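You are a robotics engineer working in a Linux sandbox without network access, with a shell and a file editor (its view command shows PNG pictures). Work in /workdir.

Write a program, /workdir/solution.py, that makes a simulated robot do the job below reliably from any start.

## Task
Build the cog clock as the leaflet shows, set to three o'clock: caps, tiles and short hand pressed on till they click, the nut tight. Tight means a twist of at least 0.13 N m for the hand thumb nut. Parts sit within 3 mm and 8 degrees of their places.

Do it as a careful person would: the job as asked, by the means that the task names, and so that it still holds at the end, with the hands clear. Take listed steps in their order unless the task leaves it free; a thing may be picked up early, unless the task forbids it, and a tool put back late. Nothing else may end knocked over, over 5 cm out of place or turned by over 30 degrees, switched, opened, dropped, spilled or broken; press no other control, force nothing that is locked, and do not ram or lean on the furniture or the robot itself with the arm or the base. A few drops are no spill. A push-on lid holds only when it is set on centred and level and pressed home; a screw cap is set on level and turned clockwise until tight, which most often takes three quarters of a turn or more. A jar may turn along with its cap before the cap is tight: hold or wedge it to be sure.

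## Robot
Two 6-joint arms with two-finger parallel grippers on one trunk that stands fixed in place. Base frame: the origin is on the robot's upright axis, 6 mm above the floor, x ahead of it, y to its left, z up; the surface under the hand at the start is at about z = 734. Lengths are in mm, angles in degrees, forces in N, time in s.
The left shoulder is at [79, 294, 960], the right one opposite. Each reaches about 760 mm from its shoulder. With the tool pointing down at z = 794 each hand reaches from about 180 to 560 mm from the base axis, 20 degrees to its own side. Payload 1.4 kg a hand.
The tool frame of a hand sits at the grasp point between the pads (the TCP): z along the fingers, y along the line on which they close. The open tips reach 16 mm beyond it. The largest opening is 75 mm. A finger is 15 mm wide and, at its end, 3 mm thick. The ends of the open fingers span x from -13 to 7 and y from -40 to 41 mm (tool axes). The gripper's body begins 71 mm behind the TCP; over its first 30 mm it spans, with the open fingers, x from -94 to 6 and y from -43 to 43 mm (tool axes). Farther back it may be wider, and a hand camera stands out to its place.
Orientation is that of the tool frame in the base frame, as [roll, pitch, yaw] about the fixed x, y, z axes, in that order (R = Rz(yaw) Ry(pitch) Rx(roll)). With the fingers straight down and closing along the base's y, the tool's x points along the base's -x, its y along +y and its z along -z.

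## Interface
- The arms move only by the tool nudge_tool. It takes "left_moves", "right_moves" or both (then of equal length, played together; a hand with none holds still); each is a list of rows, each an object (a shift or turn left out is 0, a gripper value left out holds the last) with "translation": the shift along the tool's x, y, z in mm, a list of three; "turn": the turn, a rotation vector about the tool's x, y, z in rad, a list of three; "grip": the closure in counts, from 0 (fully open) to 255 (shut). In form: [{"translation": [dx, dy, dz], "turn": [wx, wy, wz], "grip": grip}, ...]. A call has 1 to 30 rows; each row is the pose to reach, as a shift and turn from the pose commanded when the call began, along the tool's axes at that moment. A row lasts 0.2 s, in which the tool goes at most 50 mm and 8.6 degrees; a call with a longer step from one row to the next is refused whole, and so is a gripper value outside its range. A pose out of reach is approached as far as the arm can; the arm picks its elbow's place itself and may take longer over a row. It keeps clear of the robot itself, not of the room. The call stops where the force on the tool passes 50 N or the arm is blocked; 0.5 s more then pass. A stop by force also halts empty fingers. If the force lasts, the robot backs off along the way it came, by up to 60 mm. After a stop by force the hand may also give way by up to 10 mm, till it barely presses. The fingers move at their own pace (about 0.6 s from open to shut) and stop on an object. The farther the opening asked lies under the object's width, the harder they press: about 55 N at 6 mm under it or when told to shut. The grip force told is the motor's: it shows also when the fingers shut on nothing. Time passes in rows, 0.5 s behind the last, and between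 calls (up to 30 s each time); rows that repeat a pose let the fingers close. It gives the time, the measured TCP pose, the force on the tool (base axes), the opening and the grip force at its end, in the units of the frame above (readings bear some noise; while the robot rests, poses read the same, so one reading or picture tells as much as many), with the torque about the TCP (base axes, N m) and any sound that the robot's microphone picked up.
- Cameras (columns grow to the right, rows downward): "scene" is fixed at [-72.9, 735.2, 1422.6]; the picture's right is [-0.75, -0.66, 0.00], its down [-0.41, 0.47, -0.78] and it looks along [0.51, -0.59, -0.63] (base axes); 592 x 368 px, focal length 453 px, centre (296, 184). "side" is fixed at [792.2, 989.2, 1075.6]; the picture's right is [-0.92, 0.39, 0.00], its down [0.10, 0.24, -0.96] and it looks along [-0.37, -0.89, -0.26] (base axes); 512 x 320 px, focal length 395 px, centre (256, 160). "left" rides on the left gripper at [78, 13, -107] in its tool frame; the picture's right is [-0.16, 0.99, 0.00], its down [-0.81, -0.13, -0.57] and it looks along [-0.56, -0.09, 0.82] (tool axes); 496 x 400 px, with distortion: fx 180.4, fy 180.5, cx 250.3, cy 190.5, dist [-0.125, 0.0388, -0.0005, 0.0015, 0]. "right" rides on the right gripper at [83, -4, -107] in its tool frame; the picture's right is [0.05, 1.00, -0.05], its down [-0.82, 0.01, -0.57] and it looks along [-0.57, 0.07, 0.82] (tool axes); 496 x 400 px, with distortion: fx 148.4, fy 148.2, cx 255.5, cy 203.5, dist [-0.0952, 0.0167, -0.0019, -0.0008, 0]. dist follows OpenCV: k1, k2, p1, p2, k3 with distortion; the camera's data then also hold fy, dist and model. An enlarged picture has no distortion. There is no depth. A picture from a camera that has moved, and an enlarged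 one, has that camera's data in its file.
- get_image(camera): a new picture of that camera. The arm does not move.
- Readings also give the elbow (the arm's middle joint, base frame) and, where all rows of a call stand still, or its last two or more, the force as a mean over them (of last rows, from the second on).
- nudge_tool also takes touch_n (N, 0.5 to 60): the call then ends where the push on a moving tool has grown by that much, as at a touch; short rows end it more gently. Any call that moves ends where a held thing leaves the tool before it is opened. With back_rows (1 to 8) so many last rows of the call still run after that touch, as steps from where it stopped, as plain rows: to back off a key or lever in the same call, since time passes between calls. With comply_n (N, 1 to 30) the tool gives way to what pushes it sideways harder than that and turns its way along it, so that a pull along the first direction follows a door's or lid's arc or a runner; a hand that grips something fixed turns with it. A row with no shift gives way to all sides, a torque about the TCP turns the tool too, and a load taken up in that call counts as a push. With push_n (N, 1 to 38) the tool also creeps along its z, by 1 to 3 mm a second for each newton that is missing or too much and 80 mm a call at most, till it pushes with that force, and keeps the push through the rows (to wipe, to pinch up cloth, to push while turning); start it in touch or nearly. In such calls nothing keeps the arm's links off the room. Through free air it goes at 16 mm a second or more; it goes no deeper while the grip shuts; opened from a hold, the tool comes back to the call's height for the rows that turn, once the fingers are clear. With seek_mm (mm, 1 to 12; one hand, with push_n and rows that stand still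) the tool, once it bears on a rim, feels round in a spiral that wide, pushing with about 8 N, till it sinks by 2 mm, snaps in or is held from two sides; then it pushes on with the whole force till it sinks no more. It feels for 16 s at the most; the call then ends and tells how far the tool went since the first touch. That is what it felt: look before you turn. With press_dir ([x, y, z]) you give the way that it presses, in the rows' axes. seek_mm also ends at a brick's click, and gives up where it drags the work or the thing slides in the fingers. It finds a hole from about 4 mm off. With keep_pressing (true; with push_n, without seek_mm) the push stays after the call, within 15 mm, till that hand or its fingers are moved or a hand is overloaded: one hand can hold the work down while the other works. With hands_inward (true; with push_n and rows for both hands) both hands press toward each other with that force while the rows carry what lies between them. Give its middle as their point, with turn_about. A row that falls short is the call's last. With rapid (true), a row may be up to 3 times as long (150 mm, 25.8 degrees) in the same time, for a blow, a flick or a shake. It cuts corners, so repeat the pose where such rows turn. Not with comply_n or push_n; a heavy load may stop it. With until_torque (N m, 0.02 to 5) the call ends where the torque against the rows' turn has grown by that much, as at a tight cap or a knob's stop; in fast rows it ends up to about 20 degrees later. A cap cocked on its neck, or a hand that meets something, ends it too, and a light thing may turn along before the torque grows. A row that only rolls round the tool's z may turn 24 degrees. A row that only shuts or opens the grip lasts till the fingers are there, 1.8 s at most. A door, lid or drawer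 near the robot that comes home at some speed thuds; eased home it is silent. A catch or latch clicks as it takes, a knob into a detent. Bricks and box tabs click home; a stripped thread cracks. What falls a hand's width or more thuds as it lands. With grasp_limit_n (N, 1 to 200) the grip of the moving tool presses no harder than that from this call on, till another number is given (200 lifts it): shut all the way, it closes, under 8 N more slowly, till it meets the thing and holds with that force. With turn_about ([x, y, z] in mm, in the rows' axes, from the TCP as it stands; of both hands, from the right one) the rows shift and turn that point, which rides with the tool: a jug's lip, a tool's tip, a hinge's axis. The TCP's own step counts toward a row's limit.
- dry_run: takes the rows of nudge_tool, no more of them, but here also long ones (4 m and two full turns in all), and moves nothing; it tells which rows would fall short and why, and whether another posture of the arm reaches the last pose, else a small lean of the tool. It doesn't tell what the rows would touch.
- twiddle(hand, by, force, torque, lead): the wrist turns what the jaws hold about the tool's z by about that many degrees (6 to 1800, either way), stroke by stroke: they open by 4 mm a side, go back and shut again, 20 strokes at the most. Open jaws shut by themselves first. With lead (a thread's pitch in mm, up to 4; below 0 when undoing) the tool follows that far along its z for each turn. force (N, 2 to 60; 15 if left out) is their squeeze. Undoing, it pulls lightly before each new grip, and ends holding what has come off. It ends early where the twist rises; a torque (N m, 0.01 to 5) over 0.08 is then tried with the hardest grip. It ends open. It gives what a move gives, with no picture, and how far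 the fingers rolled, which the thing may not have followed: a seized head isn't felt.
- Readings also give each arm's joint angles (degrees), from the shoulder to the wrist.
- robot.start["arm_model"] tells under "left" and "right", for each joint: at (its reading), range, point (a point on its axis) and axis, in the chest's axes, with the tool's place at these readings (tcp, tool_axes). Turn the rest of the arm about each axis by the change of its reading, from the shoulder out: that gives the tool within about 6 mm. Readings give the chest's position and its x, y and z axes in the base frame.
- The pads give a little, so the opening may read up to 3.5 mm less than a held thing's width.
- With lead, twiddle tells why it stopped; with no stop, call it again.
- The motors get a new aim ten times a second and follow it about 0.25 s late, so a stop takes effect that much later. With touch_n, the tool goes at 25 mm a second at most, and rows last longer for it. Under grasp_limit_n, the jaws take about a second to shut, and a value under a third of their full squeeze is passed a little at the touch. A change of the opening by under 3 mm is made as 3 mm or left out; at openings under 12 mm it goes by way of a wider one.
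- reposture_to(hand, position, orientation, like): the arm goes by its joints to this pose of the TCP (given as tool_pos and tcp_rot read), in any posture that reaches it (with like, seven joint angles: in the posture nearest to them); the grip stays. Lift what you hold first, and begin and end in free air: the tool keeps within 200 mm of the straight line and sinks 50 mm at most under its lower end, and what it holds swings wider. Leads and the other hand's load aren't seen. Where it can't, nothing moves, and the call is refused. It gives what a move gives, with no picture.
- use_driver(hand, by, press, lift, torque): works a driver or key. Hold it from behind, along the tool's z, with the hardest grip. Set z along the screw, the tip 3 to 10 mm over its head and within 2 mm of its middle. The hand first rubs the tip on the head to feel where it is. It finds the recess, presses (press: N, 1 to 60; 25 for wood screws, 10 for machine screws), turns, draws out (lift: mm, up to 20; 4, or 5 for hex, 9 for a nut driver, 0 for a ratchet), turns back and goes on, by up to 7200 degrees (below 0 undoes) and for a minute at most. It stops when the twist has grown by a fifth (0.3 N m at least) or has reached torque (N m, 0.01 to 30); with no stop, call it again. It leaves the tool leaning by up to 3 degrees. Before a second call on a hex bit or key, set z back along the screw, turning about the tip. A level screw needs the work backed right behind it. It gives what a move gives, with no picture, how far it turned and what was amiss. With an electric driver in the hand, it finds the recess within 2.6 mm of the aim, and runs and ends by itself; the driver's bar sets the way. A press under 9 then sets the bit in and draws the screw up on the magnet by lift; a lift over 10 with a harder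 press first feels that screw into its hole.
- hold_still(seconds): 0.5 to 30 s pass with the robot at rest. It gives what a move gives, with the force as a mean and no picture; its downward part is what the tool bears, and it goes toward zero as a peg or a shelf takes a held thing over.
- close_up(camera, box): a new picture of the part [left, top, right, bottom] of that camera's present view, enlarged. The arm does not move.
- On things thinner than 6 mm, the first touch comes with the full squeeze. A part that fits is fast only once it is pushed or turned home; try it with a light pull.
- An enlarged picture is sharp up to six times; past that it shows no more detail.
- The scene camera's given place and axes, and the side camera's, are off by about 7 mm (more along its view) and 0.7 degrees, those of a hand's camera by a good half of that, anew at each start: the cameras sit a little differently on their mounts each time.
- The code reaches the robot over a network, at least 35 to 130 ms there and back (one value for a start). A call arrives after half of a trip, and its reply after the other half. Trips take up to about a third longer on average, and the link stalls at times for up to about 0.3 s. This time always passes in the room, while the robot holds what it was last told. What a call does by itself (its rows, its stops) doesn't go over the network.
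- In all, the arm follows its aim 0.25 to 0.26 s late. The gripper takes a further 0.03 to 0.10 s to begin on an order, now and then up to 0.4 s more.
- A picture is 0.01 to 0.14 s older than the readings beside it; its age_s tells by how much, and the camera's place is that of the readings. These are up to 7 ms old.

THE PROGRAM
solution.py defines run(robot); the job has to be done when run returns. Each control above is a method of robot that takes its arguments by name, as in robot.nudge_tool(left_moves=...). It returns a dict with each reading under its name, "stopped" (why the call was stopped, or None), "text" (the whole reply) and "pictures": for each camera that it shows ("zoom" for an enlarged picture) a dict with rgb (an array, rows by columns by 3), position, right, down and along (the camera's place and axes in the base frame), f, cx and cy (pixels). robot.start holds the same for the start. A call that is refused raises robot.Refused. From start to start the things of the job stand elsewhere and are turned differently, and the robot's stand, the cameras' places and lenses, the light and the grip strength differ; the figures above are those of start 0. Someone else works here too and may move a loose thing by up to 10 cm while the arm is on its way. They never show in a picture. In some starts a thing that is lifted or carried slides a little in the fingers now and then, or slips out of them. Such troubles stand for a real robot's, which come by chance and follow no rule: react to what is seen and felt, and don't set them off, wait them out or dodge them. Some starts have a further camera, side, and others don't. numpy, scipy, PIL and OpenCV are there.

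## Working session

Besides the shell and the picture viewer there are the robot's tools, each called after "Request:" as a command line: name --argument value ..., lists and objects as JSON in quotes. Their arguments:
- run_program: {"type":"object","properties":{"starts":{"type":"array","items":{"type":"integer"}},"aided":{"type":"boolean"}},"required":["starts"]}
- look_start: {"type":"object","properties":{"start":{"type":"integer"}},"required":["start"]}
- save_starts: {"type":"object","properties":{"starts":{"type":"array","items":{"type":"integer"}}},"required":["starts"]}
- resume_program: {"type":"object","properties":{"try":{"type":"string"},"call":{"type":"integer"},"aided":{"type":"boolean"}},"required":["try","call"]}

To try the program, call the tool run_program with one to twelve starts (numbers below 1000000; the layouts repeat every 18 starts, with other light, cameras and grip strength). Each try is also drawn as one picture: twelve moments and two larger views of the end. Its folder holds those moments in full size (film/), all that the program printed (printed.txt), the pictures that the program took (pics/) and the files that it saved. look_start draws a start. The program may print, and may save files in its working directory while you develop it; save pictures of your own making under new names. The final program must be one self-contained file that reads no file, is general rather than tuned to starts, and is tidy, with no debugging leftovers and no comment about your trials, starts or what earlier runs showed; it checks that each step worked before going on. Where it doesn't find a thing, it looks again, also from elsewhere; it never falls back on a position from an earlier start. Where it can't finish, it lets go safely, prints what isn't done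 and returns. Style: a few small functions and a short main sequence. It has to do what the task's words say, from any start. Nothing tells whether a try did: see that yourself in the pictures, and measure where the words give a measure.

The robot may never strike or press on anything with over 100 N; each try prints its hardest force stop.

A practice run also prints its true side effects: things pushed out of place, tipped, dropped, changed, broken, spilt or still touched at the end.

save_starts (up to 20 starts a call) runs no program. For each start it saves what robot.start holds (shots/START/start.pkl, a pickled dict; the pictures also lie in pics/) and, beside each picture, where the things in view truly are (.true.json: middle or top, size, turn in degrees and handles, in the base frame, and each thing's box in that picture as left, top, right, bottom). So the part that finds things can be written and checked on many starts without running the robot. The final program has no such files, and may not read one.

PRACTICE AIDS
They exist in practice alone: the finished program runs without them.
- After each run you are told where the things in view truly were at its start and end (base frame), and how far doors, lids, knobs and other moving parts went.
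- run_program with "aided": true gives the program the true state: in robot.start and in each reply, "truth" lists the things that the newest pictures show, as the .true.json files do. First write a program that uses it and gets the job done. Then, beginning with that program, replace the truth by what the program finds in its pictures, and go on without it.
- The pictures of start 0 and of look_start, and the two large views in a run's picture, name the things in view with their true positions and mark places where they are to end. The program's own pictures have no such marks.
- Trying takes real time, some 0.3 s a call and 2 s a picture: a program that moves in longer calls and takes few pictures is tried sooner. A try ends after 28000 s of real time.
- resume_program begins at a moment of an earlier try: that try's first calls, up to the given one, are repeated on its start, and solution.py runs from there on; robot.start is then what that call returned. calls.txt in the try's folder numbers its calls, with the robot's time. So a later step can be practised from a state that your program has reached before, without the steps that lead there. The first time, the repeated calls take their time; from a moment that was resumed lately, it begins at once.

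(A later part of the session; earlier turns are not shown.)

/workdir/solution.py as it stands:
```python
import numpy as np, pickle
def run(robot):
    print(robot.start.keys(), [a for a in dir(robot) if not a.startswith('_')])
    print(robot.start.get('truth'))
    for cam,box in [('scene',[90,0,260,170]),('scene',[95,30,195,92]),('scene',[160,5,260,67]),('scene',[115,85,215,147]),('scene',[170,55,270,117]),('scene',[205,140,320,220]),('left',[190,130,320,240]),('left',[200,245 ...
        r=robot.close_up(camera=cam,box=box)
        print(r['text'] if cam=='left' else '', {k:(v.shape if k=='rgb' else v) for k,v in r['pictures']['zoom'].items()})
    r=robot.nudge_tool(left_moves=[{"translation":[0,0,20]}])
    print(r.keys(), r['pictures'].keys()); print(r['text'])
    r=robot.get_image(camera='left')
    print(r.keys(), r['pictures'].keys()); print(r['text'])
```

Request:
run_program --starts '[0]' --aided true

```text
start 0: the program ran to its end; ended at 1 s after 11 calls; force stops 0; side effects: none; picture: runs/002_start0/film.png
truly, at the start (base frame, mm): copper cog wheel middle [356.0, 362.0, 751.0], turned 98.0 degrees; silver cog wheel middle [398.0, 511.0, 751.0], turned 24.0 degrees; teal cog wheel middle [601.0, 396.0, 751.0], turned 64.0 degrees; gold cog wheel middle [353.0, 183.0, 751.0], turned -18.0 degrees; red cog wheel middle [336.0, 463.0, 751.0], turned 99.0 degrees; blue cog wheel middle [609.0, 528.0, 751.0], turned -113.0 degrees; long clock hand middle [700.0, 146.0, 738.0], turned -111.0 degrees; arbor cap middle [373.0, -29.0, 751.0], turned -169.0 degrees; arbor cap middle [450.0, -207.0, 751.0], turned -81.0 degrees; number twelve tile middle [516.0, 4.0, 750.0], turned -74.0 degrees; number three tile middle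 [380.0, -74.0, 750.0], turned 6.0 degrees; number six tile middle [343.0, 64.0, 739.0], turned -86.0 degrees; number nine tile middle [533.0, -199.0, 750.0], turned 155.0 degrees; short clock hand middle [415.0, -123.0, 750.0], turned 162.0 degrees; hand thumb nut middle [531.0, -45.0, 750.0], turned -170.0 degrees; clock panel middle [515.0, 174.0, 791.0], turned -87.0 degrees
truly, at the end (base frame, mm): copper cog wheel middle [356.0, 362.0, 751.0], turned 98.0 degrees; silver cog wheel middle [398.0, 511.0, 751.0], turned 24.0 degrees; teal cog wheel middle [601.0, 396.0, 751.0], turned 64.0 degrees; gold cog wheel middle [353.0, 183.0, 751.0], turned -18.0 degrees; red cog wheel middle [336.0, 463.0, 751.0], turned 99.0 degrees; blue cog wheel middle [609.0, 528.0, 751.0], turned -113.0 degrees; long clock hand middle [700.0, 146.0, 738.0], turned -111.0 degrees; arbor cap middle [373.0, -29.0, 751.0], turned -169.0 degrees; arbor cap middle [450.0, -207.0, 751.0], turned -81.0 degrees; number twelve tile middle [516.0, 4.0, 750.0], turned -74.0 degrees; number three tile middle [380.0, -74.0, 750.0], turned 6.0 degrees; number six tile middle [343.0, 64.0, 739.0], turned -86.0 degrees; number nine tile middle [533.0, -199.0, 750.0], turned 155.0 degrees; short clock hand middle [415.0, -123.0, 750.0], turned 162.0 degrees; hand thumb nut middle [531.0, -45.0, 750.0], turned -170.0 degrees; clock panel middle [515.0, 174.0, 791.0], turned -87.0 degrees
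89]), 'f': 2683.1, 'cx': 745.9, 'cy': 764.2, 'age_s': 0.083, 'rgb': (368, 592, 3)}
 {'position': array([ -72.9,  735.2, 1422.6]), 'right': array([-0.7545, -0.6563,  0.    ]), 'down': array([-0.4127,  0.4745, -0.7775]), 'along': array([ 0.5102, -0.5867, -0.6289]), 'f': 2084.8, 'cx': 450.1, 'cy': 202.4, 'age_s': 0.077, 'rgb': (368, 592, 3)}
3.49 times; it has an f, cx and cy of its own {'position': array([ 262.8,  215.5, 1082.6]), 'right': array([0.1724, 0.985 , 0.0062]), 'down': array([ 0.8043, -0.1443,  0.5763]), 'along': array([ 0.5686, -0.0944, -0.8172]), 'f': 628.9, 'cx': 231.0, 'cy': 216.9, 'age_s': 0.037, 'rgb': (394, 496, 3)}
4.20 times; it has an f, cx and cy of its own {'position': array([ 262.8,  215.5, 1082.6]), 'right': array([0.1724, 0.985 , 0.0062]), 'down': array([ 0.8043, -0.1443,  0.5763]), 'along': array([ 0.5686, -0.0944, -0.8172]), 'f': 757.7, 'cx': 227.5, 'cy': -210.8, 'age_s': 0.021, 'rgb': (394, 496, 3)}
 {'position': array([ -72.9,  735.2, 1422.6]), 'right': array([-0.7545, -0.6563,  0.    ]), 'down': array([-0.4127,  0.4745, -0.7775]), 'along': array([ 0.5102, -0.5867, -0.6289]), 'f': 2565.9, 'cx': 18.6, 'cy': 419.0, 'age_s': 0.114, 'rgb': (368, 592, 3)}
dict_keys(['stopped', 'text', 'time', 'left_tool_pos', 'left_tcp_rot', 'left_contact_force', 'left_wrist_torque', 'left_opening', 'left_gripper_force', 'left_joint angles', 'left_elbow', 'right_tool_pos', 'right_tcp_rot', 'right_contact_force', 'right_wrist_torque', 'right_opening', 'right_gripper_force', 'right_joint angles', 'right_elbow', "left joints allow a turn about the tool's z of", 'chest position', 'chest axes', 'truth', 'pictures']) dict_keys([])
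time: 1.2
left_tool_pos: [339.2, 201.7, 959.3]
left_tcp_rot: [179.6, -0.3, 179.4]
left_contact_force: [-0.4, -0.3, 1.7]
left_wrist_torque: [0.01, 0.06, 0.01]
left_opening: 75.0
left_gripper_force: 0.0
left_joint angles: [17.1, 14.8, 0.0, 92.5, 73.0, 90.3, 16.5]
left_elbow: [143.9, 273.9, 1215.0]
right_tool_pos: [271.8, -27.1, 977.7]
right_tcp_rot: [179.4, 0.1, -179.5]
right_contact_force: [0.5, -0.1, -0.1]
right_wrist_torque: [0.0, 0.0, 0.01]
right_opening: 75.0
right_gripper_force: 0.1
right_joint angles: [46.7, 22.4, 0.0, 78.2, 79.0, 89.6, 46.2]
right_elbow: [143.0, -212.0, 1204.1]
left joints allow a turn about the tool's z of: [140.0, -100.0]
chest position: [0.1, -0.0, 960.0]
chest axes: [[1.0, 0.0, 0.0], [0.0, 1.0, 0.0], [0.0, 0.0, 1.0]]
dict_keys(['stopped', 'text', 'taken', 'truth', 'pictures']) dict_keys(['left'])
taken
```

```bash
cd /workdir; ls -R runs/002_start0 | head -60; head -c 1500 runs/002_start0/printed.txt; cat runs/002_start0/calls.txt; cat > mont.py <<'EOF'
import sys
from PIL import Image
def mont(files,out,cols=3,scale=1):
    ims=[Image.open(f).convert('RGB') if isinstance(f,str) else Image.fromarray(f) for f in files]
    if scale!=1: ims=[i.resize((int(i.width*scale),int(i.height*scale)),Image.LANCZOS) for i in ims]
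    w=max(i.width for i in ims);h=max(i.height for i in ims)
    rows=(len(ims)+cols-1)//cols
    W=Image.new('RGB',(w*min(cols,len(ims)),h*rows))
    for k,i in enumerate(ims): W.paste(i,(w*(k%cols),h*(k//cols)))
    W.save(out)
if __name__=='__main__':
    mont(sys.argv[4:],sys.argv[1],int(sys.argv[2]),float(sys.argv[3]))
EOF
python3 mont.py v/a.png 3 1 runs/002_start0/pics/*zoom*.png
```

```text
runs/002_start0:
calls.txt
film
film.png
pics
printed.txt
solution.py

runs/002_start0/film:
00_0s.png
01_0s.png
02_0s.png
03_0s.png
04_0s.png
05_0s.png
06_1s.png
07_1s.png
08_1s.png
09_1s.png
10_1s.png
11_1s.png

runs/002_start0/pics:
000_left.json
000_left.png
000_right.json
000_right.png
000_scene.json
000_scene.png
000_side.json
000_side.png
001_zoom.json
001_zoom.png
002_zoom.json
002_zoom.png
003_zoom.json
003_zoom.png
004_zoom.json
004_zoom.png
005_zoom.json
005_zoom.png
006_zoom.json
006_zoom.png
007_zoom.json
007_zoom.png
008_zoom.json
008_zoom.png
009_zoom.json
009_zoom.png
011_left.json
011_left.png
dict_keys(['stopped', 'text', 'time', 'left_tool_pos', 'left_tcp_rot', 'left_contact_force', 'left_wrist_torque', 'left_opening', 'left_gripper_force', 'left_joint angles', 'left_elbow', 'right_tool_pos', 'right_tcp_rot', 'right_contact_force', 'right_wrist_torque', 'right_opening', 'right_gripper_force', 'right_joint angles', 'right_elbow', 'chest position', 'chest axes', 'truth', 'pictures', 'arm_model']) ['Refused', 'start']
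[{'name': 'copper cog wheel', 'centre': [356.0, 362.0, 751.0], 'size': [55.0, 55.0, 12.0], 'yaw': 98.0, 'tilt': 0, 'foot_top_z': [745.0, 757.0]}, {'name': 'silver cog wheel', 'centre': [398.0, 511.0, 751.0], 'size': [53.0, 53.0, 12.0], 'yaw': 24.0, 'tilt': 0, 'foot_top_z': [745.0, 757.0]}, {'name': 'teal cog wheel', 'centre': [601.0, 396.0, 751.0], 'size': [53.0, 53.0, 12.0], 'yaw': 64.0, 'tilt': 0, 'foot_top_z': [745.0, 757.0]}, {'name': 'gold cog wheel', 'centre': [353.0, 183.0, 751.0], 'size': [55.0, 55.0, 12.0], 'yaw': -18.0, 'tilt': 0, 'foot_top_z': [745.0, 757.0]}, {'name': 'red cog wheel', 'centre': [336.0, 463.0, 751.0], 'size': [51.0, 51.0, 12.0], 'yaw': 99.0, 'tilt': 0, 'foot_top_z': [745.0, 757.0]}, {'name': 'blue cog wheel', 'centre': [609.0, 528.0, 751.0], 'size': [52.0, 52.0, 12.0], 'yaw': -113.0, 'tilt': 0, 'foot_top_z': [745.0, 757.0]}, {'name': 'long clock hand', 'centre': [700.0, 146.0, 738.0], 'size': [101.0, 18.0, 8.0], 'yaw': -111.0, 'tilt': 0, 'foot_top_z': [734.0, 742.0]}, {'name': 'arbor cap', 'centre': [373.0, -29.0, 751.0], 's1 0.0 s close_up
2 0.1 s close_up
3 0.1 s close_up
4 0.2 s close_up
5 0.2 s close_up
6 0.3 s close_up
7 0.4 s close_up
8 0.4 s close_up
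9 0.5 s close_up
10 1.2 s nudge_tool
11 1.3 s get_image
```

View /workdir/v/a.png

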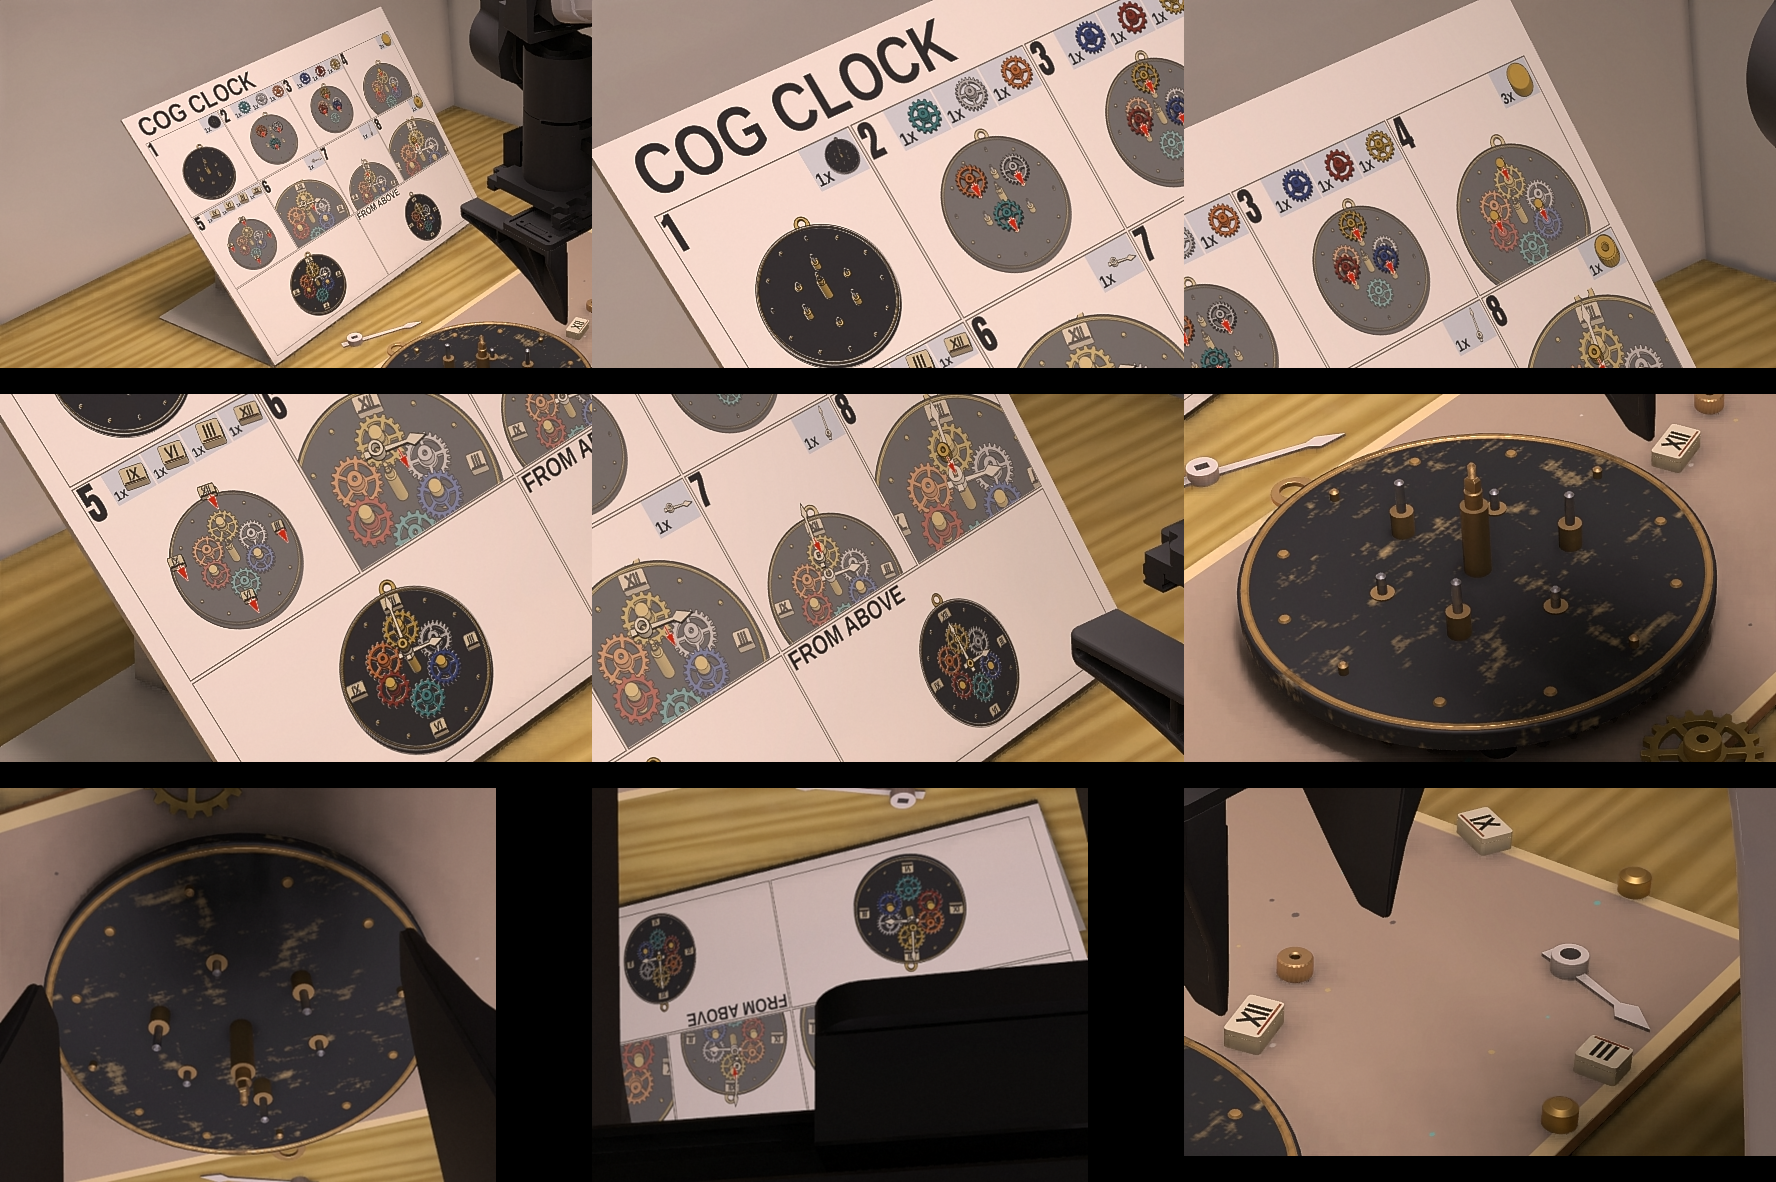

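View /workdir/runs/002_start0/film.png

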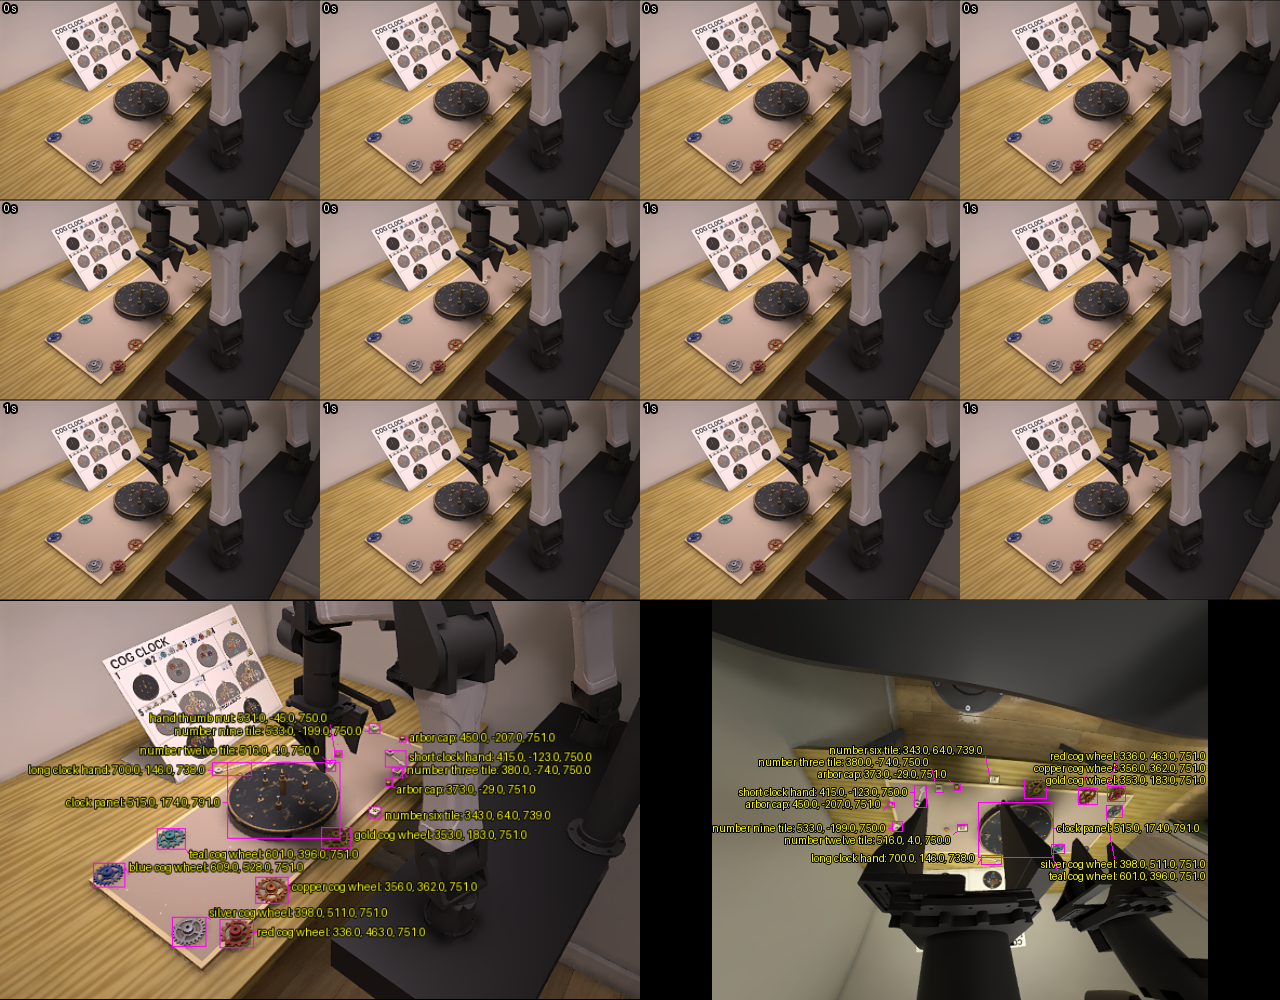

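Request:
save_starts --starts '[18,19,20,21,22,23,24,25,26,27,28,29,30,31,32,33,34,35,36,41]'

```text
shots/18: start.pkl, pics/000_scene.true.json, pics/000_right.true.json, pics/000_left.true.json, pics/000_side.true.json
shots/19: start.pkl, pics/000_scene.true.json, pics/000_right.true.json, pics/000_left.true.json, pics/000_side.true.json
shots/20: start.pkl, pics/000_scene.true.json, pics/000_right.true.json, pics/000_left.true.json, pics/000_side.true.json
shots/21: start.pkl, pics/000_scene.true.json, pics/000_right.true.json, pics/000_left.true.json, pics/000_side.true.json
shots/22: start.pkl, pics/000_scene.true.json, pics/000_right.true.json, pics/000_left.true.json, pics/000_side.true.json
shots/23: start.pkl, pics/000_scene.true.json, pics/000_right.true.json, pics/000_left.true.json, pics/000_side.true.json
shots/24: start.pkl, pics/000_scene.true.json, pics/000_right.true.json, pics/000_left.true.json, pics/000_side.true.json
shots/25: start.pkl, pics/000_scene.true.json, pics/000_right.true.json, pics/000_left.true.json, pics/000_side.true.json
shots/26: start.pkl, pics/000_scene.true.json, pics/000_right.true.json, pics/000_left.true.json, pics/000_side.true.json
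shots/27: start.pkl, pics/000_scene.true.json, pics/000_right.true.json, pics/000_left.true.json, pics/000_side.true.json
shots/28: start.pkl, pics/000_scene.true.json, pics/000_right.true.json, pics/000_left.true.json, pics/000_side.true.json
shots/29: start.pkl, pics/000_scene.true.json, pics/000_right.true.json, pics/000_left.true.json, pics/000_side.true.json
shots/30: start.pkl, pics/000_scene.true.json, pics/000_right.true.json, pics/000_left.true.json, pics/000_side.true.json
shots/31: start.pkl, pics/000_scene.true.json, pics/000_right.true.json, pics/000_left.true.json, pics/000_side.true.json
shots/32: start.pkl, pics/000_scene.true.json, pics/000_right.true.json, pics/000_left.true.json, pics/000_side.true.json
shots/33: start.pkl, pics/000_scene.true.json, pics/000_right.true.json, pics/000_left.true.json, pics/000_side.true.json
shots/34: start.pkl, pics/000_scene.true.json, pics/000_right.true.json, pics/000_left.true.json, pics/000_side.true.json
shots/35: start.pkl, pics/000_scene.true.json, pics/000_right.true.json, pics/000_left.true.json, pics/000_side.true.json
shots/36: start.pkl, pics/000_scene.true.json, pics/000_right.true.json, pics/000_left.true.json, pics/000_side.true.json
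shots/41: start.pkl, pics/000_scene.true.json, pics/000_right.true.json, pics/000_left.true.json, pics/000_side.true.json
```

```bash
cd /workdir; cat > tr.py <<'EOF'
import pickle,numpy as np,json,os
def truth(s):
    T={}
    for c in ['scene','left','right','side']:
        f=f'shots/{s}/pics/000_{c}.true.json'
        if os.path.exists(f):
            for t in json.load(open(f))['things']:
                T[(t['name'],tuple(t['centre']))]=t
    return list(T.values())
def short(n):
    return n.replace('number ','').replace(' cog wheel','').replace(' clock hand','').replace(' tile','').replace('arbor ','').replace('hand thumb ','').replace('clock ','')
EOF
python3 -c "
from tr import *
for s in [0,18,36,5,23,41]:
    print(s,' '.join(f\"{short(t['name'])}{[int(x) for x in t['centre']]}y{int(t['yaw'])}t{t['tilt']}s{int(t['size'][0])}\".replace(' ','') for t in truth(s)))
print()
for s in list(range(37))+[41]:
    o=[]
    for t in truth(s):
        c=np.array(t['centre'][:2]); dl=np.linalg.norm(c-[60,300]);dr=np.linalg.norm(c-[60,-300])
        n=short(t['name'])
        if n=='panel': o.append(f'PANEL {c} L{dl:.0f} R{dr:.0f} y{t[\"yaw\"]}')
        elif min(dl,dr)>590 or t['tilt']>25: o.append(f'{n} d{min(dl,dr):.0f} t{t[\"tilt\"]}')
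    print(s,len(truth(s)),'; '.join(o))
"
```

```text
0 copper[356,362,751]y98t0s55 silver[398,511,751]y24t0s53 teal[601,396,751]y64t0s53 gold[353,183,751]y-18t0s55 red[336,463,751]y99t0s51 blue[609,528,751]y-113t0s52 long[700,146,738]y-111t0s101 cap[373,-29,751]y-169t0s16 cap[450,-207,751]y-81t0s16 twelve[516,4,750]y-74t0s30 three[380,-74,750]y6t0s21 six[343,64,739]y-86t0s24 nine[533,-199,750]y155t0s27 short[415,-123,750]y162t0s75 nut[531,-45,750]y-170t0s17 panel[515,174,791]y-87t0s238
18 copper[356,362,751]y98t0s55 silver[398,511,751]y24t0s53 teal[601,396,751]y64t0s53 gold[353,183,751]y-18t0s55 red[336,463,751]y99t0s51 blue[609,528,751]y-113t0s52 long[700,146,738]y-111t0s101 cap[568,-163,751]y42t0s16 cap[373,-29,751]y-169t0s16 cap[450,-207,751]y-81t0s16 twelve[516,4,750]y-74t0s30 three[380,-74,750]y6t0s21 six[339,56,739]y-104t0s24 nine[533,-199,750]y155t0s27 short[415,-123,750]y162t0s75 nut[531,-45,750]y-170t0s17
36 copper[356,362,751]y98t0s55 silver[398,511,751]y24t0s53 teal[601,396,751]y64t0s53 gold[353,183,751]y-18t0s55 red[336,463,751]y99t0s51 blue[609,528,751]y-113t0s52 long[700,146,738]y-111t0s101 cap[568,-163,751]y42t0s16 cap[373,-29,751]y-169t0s16 cap[450,-207,751]y-81t0s16 twelve[516,4,750]y-74t0s30 three[380,-74,750]y6t0s21 six[342,67,739]y-82t0s24 nine[533,-199,750]y155t0s27 short[415,-123,750]y162t0s75 nut[531,-45,750]y-170t0s17
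5 copper[253,161,760]y84t15s52 silver[457,330,764]y-25t0s49 teal[615,230,753]y-37t0s50 gold[265,232,761]y-6t17s52 red[318,299,764]y-94t0s47 blue[439,215,764]y-19t0s48 long[555,-276,759]y6t9s95 cap[303,-324,764]y-131t0s15 cap[255,-162,764]y-170t0s15 cap[345,-339,764]y-2t0s15 twelve[218,-358,756]y109t90s28 three[307,-249,763]y180t0s20 six[263,-210,763]y95t0s22 nine[336,-279,763]y174t0s25 short[352,-166,763]y-5t0s71 nut[254,-289,763]y-8t0s16
23 copper[252,161,760]y84t15s52 silver[457,330,764]y-25t0s49 teal[615,230,753]y-37t0s50 gold[265,232,761]y-6t17s52 red[318,299,764]y-94t0s47 blue[439,215,764]y-19t0s48 long[555,-276,759]y6t9s95 cap[303,-324,764]y-131t0s15 cap[255,-162,764]y-170t0s15 cap[345,-339,764]y-2t0s15 twelve[216,-357,756]y102t90s28 three[307,-249,763]y180t0s20 six[263,-210,763]y95t0s22 nine[336,-279,763]y174t0s25 short[352,-166,763]y-5t0s71 nut[254,-289,763]y-8t0s16
41 copper[252,161,760]y84t15s52 silver[457,330,764]y-25t0s49 teal[615,230,753]y-37t0s50 gold[265,232,761]y-6t17s52 red[318,299,764]y-94t0s47 blue[439,215,764]y-19t0s48 long[555,-276,759]y6t9s95 cap[303,-324,764]y-131t0s15 cap[255,-162,764]y-170t0s15 cap[345,-339,764]y-2t0s15 twelve[216,-357,756]y104t90s28 three[307,-249,763]y180t0s20 six[263,-210,763]y95t0s22 nine[336,-279,763]y174t0s25 short[352,-166,763]y-5t0s71 nut[254,-289,763]y-8t0s16

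0 16 blue d594 t0; long d658 t0; PANEL [515. 174.] L472 R657 y-87.0
1 16 teal d655 t0; long d638 t0
2 16 teal d613 t0; long d617 t0; PANEL [545. -24.] L583 R558 y-86.0
3 16 long d602 t0
4 16 
5 16 twelve d168 t90
6 16 cap d376 t90; PANEL [485. 127.] L459 R602 y-90.0
7 16 
8 16 long d639 t16; six d538 t90
9 16 six d367 t45; PANEL [445.  74.] L446 R537 y-85.0
10 16 
11 16 long d644 t0; PANEL [537. 134.] L505 R645 y-83.0
12 16 
13 16 long d597 t0
14 16 teal d645 t14; gold d591 t0; long d671 t0
15 16 PANEL [529.  66.] L524 R595 y-91.0
16 16 teal d613 t0; six d356 t32
17 16 teal d630 t0; long d644 t0; PANEL [503. 163.] L464 R641 y-83.0
18 16 blue d594 t0; long d658 t0
19 16 teal d655 t0; long d638 t0; PANEL [500. 167.] L460 R642 y-85.0
20 15 teal d613 t0; long d617 t0
21 16 long d602 t0
22 16 six d353 t31
23 16 twelve d166 t90
24 16 cap d375 t90
25 16 
26 15 long d639 t16; PANEL [530.  81.] L519 R605 y-84.0
27 16 six d367 t45; PANEL [445.  74.] L446 R537 y-85.0
28 16 
29 16 long d644 t0; short d532 t26
30 16 
31 16 long d597 t0
32 16 teal d645 t14; gold d591 t0; long d671 t0; nine d309 t38
33 16 PANEL [529.  66.] L524 R595 y-91.0
34 16 teal d613 t0; six d356 t32
35 16 teal d630 t0; long d644 t0
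36 16 blue d594 t0; long d658 t0
41 16 twelve d166 t90
```

```bash
cd /workdir
cat > base0.py <<'EOF'
import numpy as np, pickle, os, time
from scipy.spatial.transform import Rotation as Rot
def pose(R=np.eye(3),p=(0,0,0)):
    T=np.eye(4);T[:3,:3]=R;T[:3,3]=p;return T
def rot(v): return Rot.from_rotvec(np.radians(v)).as_matrix()
def inv(T): return pose(T[:3,:3].T,-T[:3,:3].T@T[:3,3])
DOWN=np.diag([-1.,1,-1])
def tool(p,yaw=0,tilt=0): return pose(rot([0,0,yaw])@rot([0,-tilt,0])@DOWN,p)
class Arm:
    def __init__(s,robot,side):
        s.robot,s.side=robot,side; s.take(robot.start); s.cmd=s.T.copy(); s.grip=0
    def take(s,r):
        s.r=r; k=s.side
        s.T=pose(Rot.from_euler('xyz',r[k+'_tcp_rot'],degrees=True).as_matrix(),r[k+'_tool_pos'])
        s.F=np.array(r[k+'_contact_force']); s.q=np.array(r[k+'_joint angles']); s.opening=r[k+'_opening']
    def move(s,T,grip=None,step=40,hold=0,**kw):
        if grip is not None: s.grip=grip
        D=inv(s.cmd)@T; w=Rot.from_matrix(D[:3,:3]).as_rotvec(); d=D[:3,3]
        n=int(max(1,np.ceil(np.linalg.norm(d)/step),np.ceil(np.degrees(np.linalg.norm(w))/8)))
        rows=[{'translation':(d*i/n).tolist(),'turn':(w*i/n).tolist(),'grip':s.grip} for i in range(1,n+1)]
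        rows+=rows[-1:]*hold
        r=s.robot.nudge_tool(**{s.side+'_moves':rows},**kw); s.take(r); s.cmd=T.copy()
        if r['stopped']: print('STOP',r['stopped'])
        return r
def extra(r):
    return ' | '.join(l for l in r['text'].split('\n') if not l.startswith(('left_','right_','chest','time')))
EOF
cat base0.py > solution.py; cat >> solution.py <<'EOF'
def run(robot):
    print(os.getcwd(), os.listdir('.'), os.cpu_count())
    L=Arm(robot,'left');R=Arm(robot,'right')
    print(robot.dry_run(left_moves=[{'translation':[-100,0,100]},{'translation':[-400,0,100]}]))
    D=[]
    def snap(a,box=None):
        t=time.time()
        r=robot.get_image(camera=a.side) if box is None else robot.close_up(camera=a.side,box=box)
        D.append(dict(side=a.side,T=a.T,cmd=a.cmd,q=a.q,box=box,pic=list(r['pictures'].values())[0]))
        print(len(D)-1,a.side,(a.T[:3,3]-a.cmd[:3,3]).round(1),round(time.time()-t,1))
    for p,yaw,tilt in [((500,174,880),0,0),((490,200,870),-70,0),((490,150,870),60,0),((540,174,880),0,25)]:
        L.move(tool(p,yaw,tilt),hold=1); snap(L); snap(L,[150,60,350,220])
    L.move(tool((340,330,900)))
    for p in [(356,362),(398,511)]:
        L.move(tool((*p,790)),hold=1); snap(L,[190,110,300,200])
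    for p in [(516,4),(531,-45),(435,-128),(373,-29)]:
        R.move(tool((p[0]-10,p[1]-5,790),30,10),hold=1); snap(R,[215,130,300,198])
    R.move(R.cmd,grip=255); snap(R); snap(R,[215,160,300,228])
    pickle.dump(D,open('D.pkl','wb'))
EOF
```

```text
(no output)
```

Request:
run_program --starts '[0]' --aided true

```text
start 0: the program ran to its end; ended at 25 s after 29 calls; force stops 0; side effects: none; picture: runs/004_start0/film.png
truly, at the start (base frame, mm): copper cog wheel middle [356.0, 362.0, 751.0], turned 98.0 degrees; silver cog wheel middle [398.0, 511.0, 751.0], turned 24.0 degrees; teal cog wheel middle [601.0, 396.0, 751.0], turned 64.0 degrees; gold cog wheel middle [353.0, 183.0, 751.0], turned -18.0 degrees; red cog wheel middle [336.0, 463.0, 751.0], turned 99.0 degrees; blue cog wheel middle [609.0, 528.0, 751.0], turned -113.0 degrees; long clock hand middle [700.0, 146.0, 738.0], turned -111.0 degrees; arbor cap middle [373.0, -29.0, 751.0], turned -169.0 degrees; arbor cap middle [450.0, -207.0, 751.0], turned -81.0 degrees; number twelve tile middle [516.0, 4.0, 750.0], turned -74.0 degrees; number three tile middle [380.0, -74.0, 750.0], turned 6.0 degrees; number six tile middle [343.0, 64.0, 739.0], turned -86.0 degrees; number nine tile middle [533.0, -199.0, 750.0], turned 155.0 degrees; short clock hand middle [415.0, -123.0, 750.0], turned 162.0 degrees; hand thumb nut middle [531.0, -45.0, 750.0], turned -170.0 degrees; clock panel middle [515.0, 174.0, 791.0], turned -87.0 degrees
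truly, at the end (base frame, mm): copper cog wheel middle [356.0, 362.0, 751.0], turned 98.0 degrees; silver cog wheel middle [398.0, 511.0, 751.0], turned 24.0 degrees; teal cog wheel middle [601.0, 396.0, 751.0], turned 64.0 degrees; gold cog wheel middle [353.0, 183.0, 751.0], turned -18.0 degrees; red cog wheel middle [336.0, 463.0, 751.0], turned 99.0 degrees; blue cog wheel middle [609.0, 528.0, 751.0], turned -113.0 degrees; long clock hand middle [700.0, 146.0, 738.0], turned -111.0 degrees; arbor cap middle [568.0, -163.0, 751.0], turned 42.0 degrees; arbor cap middle [373.0, -29.0, 751.0], turned -169.0 degrees; arbor cap middle [450.0, -207.0, 751.0], turned -81.0 degrees; number twelve tile middle [516.0, 4.0, 750.0], turned -74.0 degrees; number three tile middle [380.0, -74.0, 750.0], turned 6.0 degrees; number six tile middle [343.0, 64.0, 739.0], turned -86.0 degrees; number nine tile middle [533.0, -199.0, 750.0], turned 155.0 degrees; short clock hand middle [415.0, -123.0, 750.0], turned 162.0 degrees; hand thumb nut middle [531.0, -45.0, 750.0], turned -170.0 degrees
]}, {'name': 'teal cog wheel', 'centre': [601.0, 396.0, 751.0], 'size': [53.0, 53.0, 12.0], 'yaw': 64.0, 'tilt': 0, 'foot_top_z': [745.0, 757.0]}, {'name': 'gold cog wheel', 'centre': [353.0, 183.0, 751.0], 'size': [55.0, 55.0, 12.0], 'yaw': -18.0, 'tilt': 0, 'foot_top_z': [745.0, 757.0]}, {'name': 'red cog wheel', 'centre': [336.0, 463.0, 751.0], 'size': [51.0, 51.0, 12.0], 'yaw': 99.0, 'tilt': 0, 'foot_top_z': [745.0, 757.0]}, {'name': 'blue cog wheel', 'centre': [609.0, 528.0, 751.0], 'size': [52.0, 52.0, 12.0], 'yaw': -113.0, 'tilt': 0, 'foot_top_z': [745.0, 757.0]}, {'name': 'long clock hand', 'centre': [700.0, 146.0, 738.0], 'size': [101.0, 18.0, 8.0], 'yaw': -111.0, 'tilt': 0, 'foot_top_z':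 [734.0, 742.0]}, {'name': 'arbor cap', 'centre': [373.0, -29.0, 751.0], 'size': [16.0, 16.0, 11.0], 'yaw': -169.0, 'tilt': 0, 'foot_top_z': [745.0, 756.0]}, {'name': 'arbor cap', 'centre': [450.0, -207.0, 751.0], 'size': [16.0, 16.0, 11.0], 'yaw': -81.0, 'tilt': 0, 'foot_top_z': [745.0, 756.0]}, {'name': 'number twelve tile', 'centre': [516.0, 4.0, 750.0], 'size': [30.0, 18.0, 10.0], 'yaw': -74.0, 'tilt': 0, 'foot_top_z': [745.0, 755.0]}, {'name': 'number three tile', 'centre': [380.0, -74.0, 750.0], 'size': [21.0, 18.0, 10.0], 'yaw': 6.0, 'tilt': 0, 'foot_top_z': [745.0, 755.0]}, {'name': 'number six tile', 'centre': [343.0, 64.0, 739.0], 'size': [24.0, 18.0, 10.0], 'yaw': -86.0, 'tilt': 0, 'foot_top_z': [734.0, 744.0]}, {'name': 'number nine tile', 'centre': [533.0, -199.0, 750.0], 'size': [27.0, 18.0, 10.0], 'yaw': 155.0, 'tilt': 0, 'foot_top_z': [745.0, 755.0]}, {'name': 'short clock hand', 'centre': [415.0, -123.0, 750.0], 'size': [75.0, 18.0, 9.0], 'yaw': 162.0, 'tilt': 0, 'foot_top_z': [745.0, 754.0]}, {'name': 'hand thumb nut', 'centre': [531.0, -45.0, 750.0], 'size': [17.0, 16.0, 10.0], 'yaw': -170.0, 'tilt': 0, 'foot_top_z': [745.0, 755.0]}, {'name': 'clock panel', 'centre': [515.0, 174.0, 791.0], 'size': [238.0, 259.0, 92.0], 'yaw': -87.0, 'tilt': 0, 'foot_top_z': [745.0, 837.0]}], 'pictures': {}}
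0 left [ 3.5 -0.4  1.2] 0.4
1 left [ 3.5 -0.4  1.2] 0.3
2 left [-2.9  1.4 -2.2] 0.4
3 left [-2.9  1.4 -2.2] 0.3
4 left [-2.4  2.1 -2. ] 0.6
5 left [-2.4  2.1 -2. ] 0.3
6 left [-2.6  0.4 -2.6] 0.4
7 left [-2.6  0.4 -2.6] 0.3
8 left [-0.2  1.1  3.4] 0.4
9 left [0.9 1.6 1. ] 0.3
10 right [-7.  -0.1  8.1] 0.3
11 right [-12.3  -4.3   2.6] 0.4
12 right [-12.9  -2.3   4.2] 0.3
13 right [-7.6  3.   6.7] 0.3
14 right [-7.7  2.7  6.8] 0.4
15 right [-7.7  2.7  6.8] 0.4
```

```bash
cd /workdir; ls runs/004_start0; head -c 1100 runs/004_start0/printed.txt; python3 -c "
import pickle;from mont import mont
D=pickle.load(open('runs/004_start0/D.pkl','rb'))
mont([d['pic']['rgb'] for d in D],'v/a.png',4)"
```

```text
D.pkl
calls.txt
film
film.png
pics
printed.txt
solution.py
/workdir/runs/004_start0 ['.link', 'solution.py', 'printed.txt', 'pics'] 2
{'stopped': None, 'text': 'left hand would fall short: row 2 (row 2: joint 4 at its end (1 is at the shoulder); short by 226.0 mm and 0.0 degrees; no clear posture reaches the last pose from here)', 'left hand would fall short': 'row 2 (row 2: joint 4 at its end (1 is at the shoulder); short by 226.0 mm and 0.0 degrees; no clear posture reaches the last pose from here)', 'truth': [{'name': 'copper cog wheel', 'centre': [356.0, 362.0, 751.0], 'size': [55.0, 55.0, 12.0], 'yaw': 98.0, 'tilt': 0, 'foot_top_z': [745.0, 757.0]}, {'name': 'silver cog wheel', 'centre': [398.0, 511.0, 751.0], 'size': [53.0, 53.0, 12.0], 'yaw': 24.0, 'tilt': 0, 'foot_top_z': [745.0, 757.0]}, {'name': 'teal cog wheel', 'centre': [601.0, 396.0, 751.0], 'size': [53.0, 53.0, 12.0], 'yaw': 64.0, 'tilt': 0, 'foot_top_z': [745.0, 757.0]}, {'name': 'gold cog wheel', 'centre': [353.0, 183.0, 751.0], 'size': [55.0, 55.0, 12.0], 'yaw': -18.0, 'tilt': 0, 'foot_top_z': [745.0, 757.0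]}, {'name': 'red cog wheel', 'centre': [336.0, 463.0, 751.0], 'size
```

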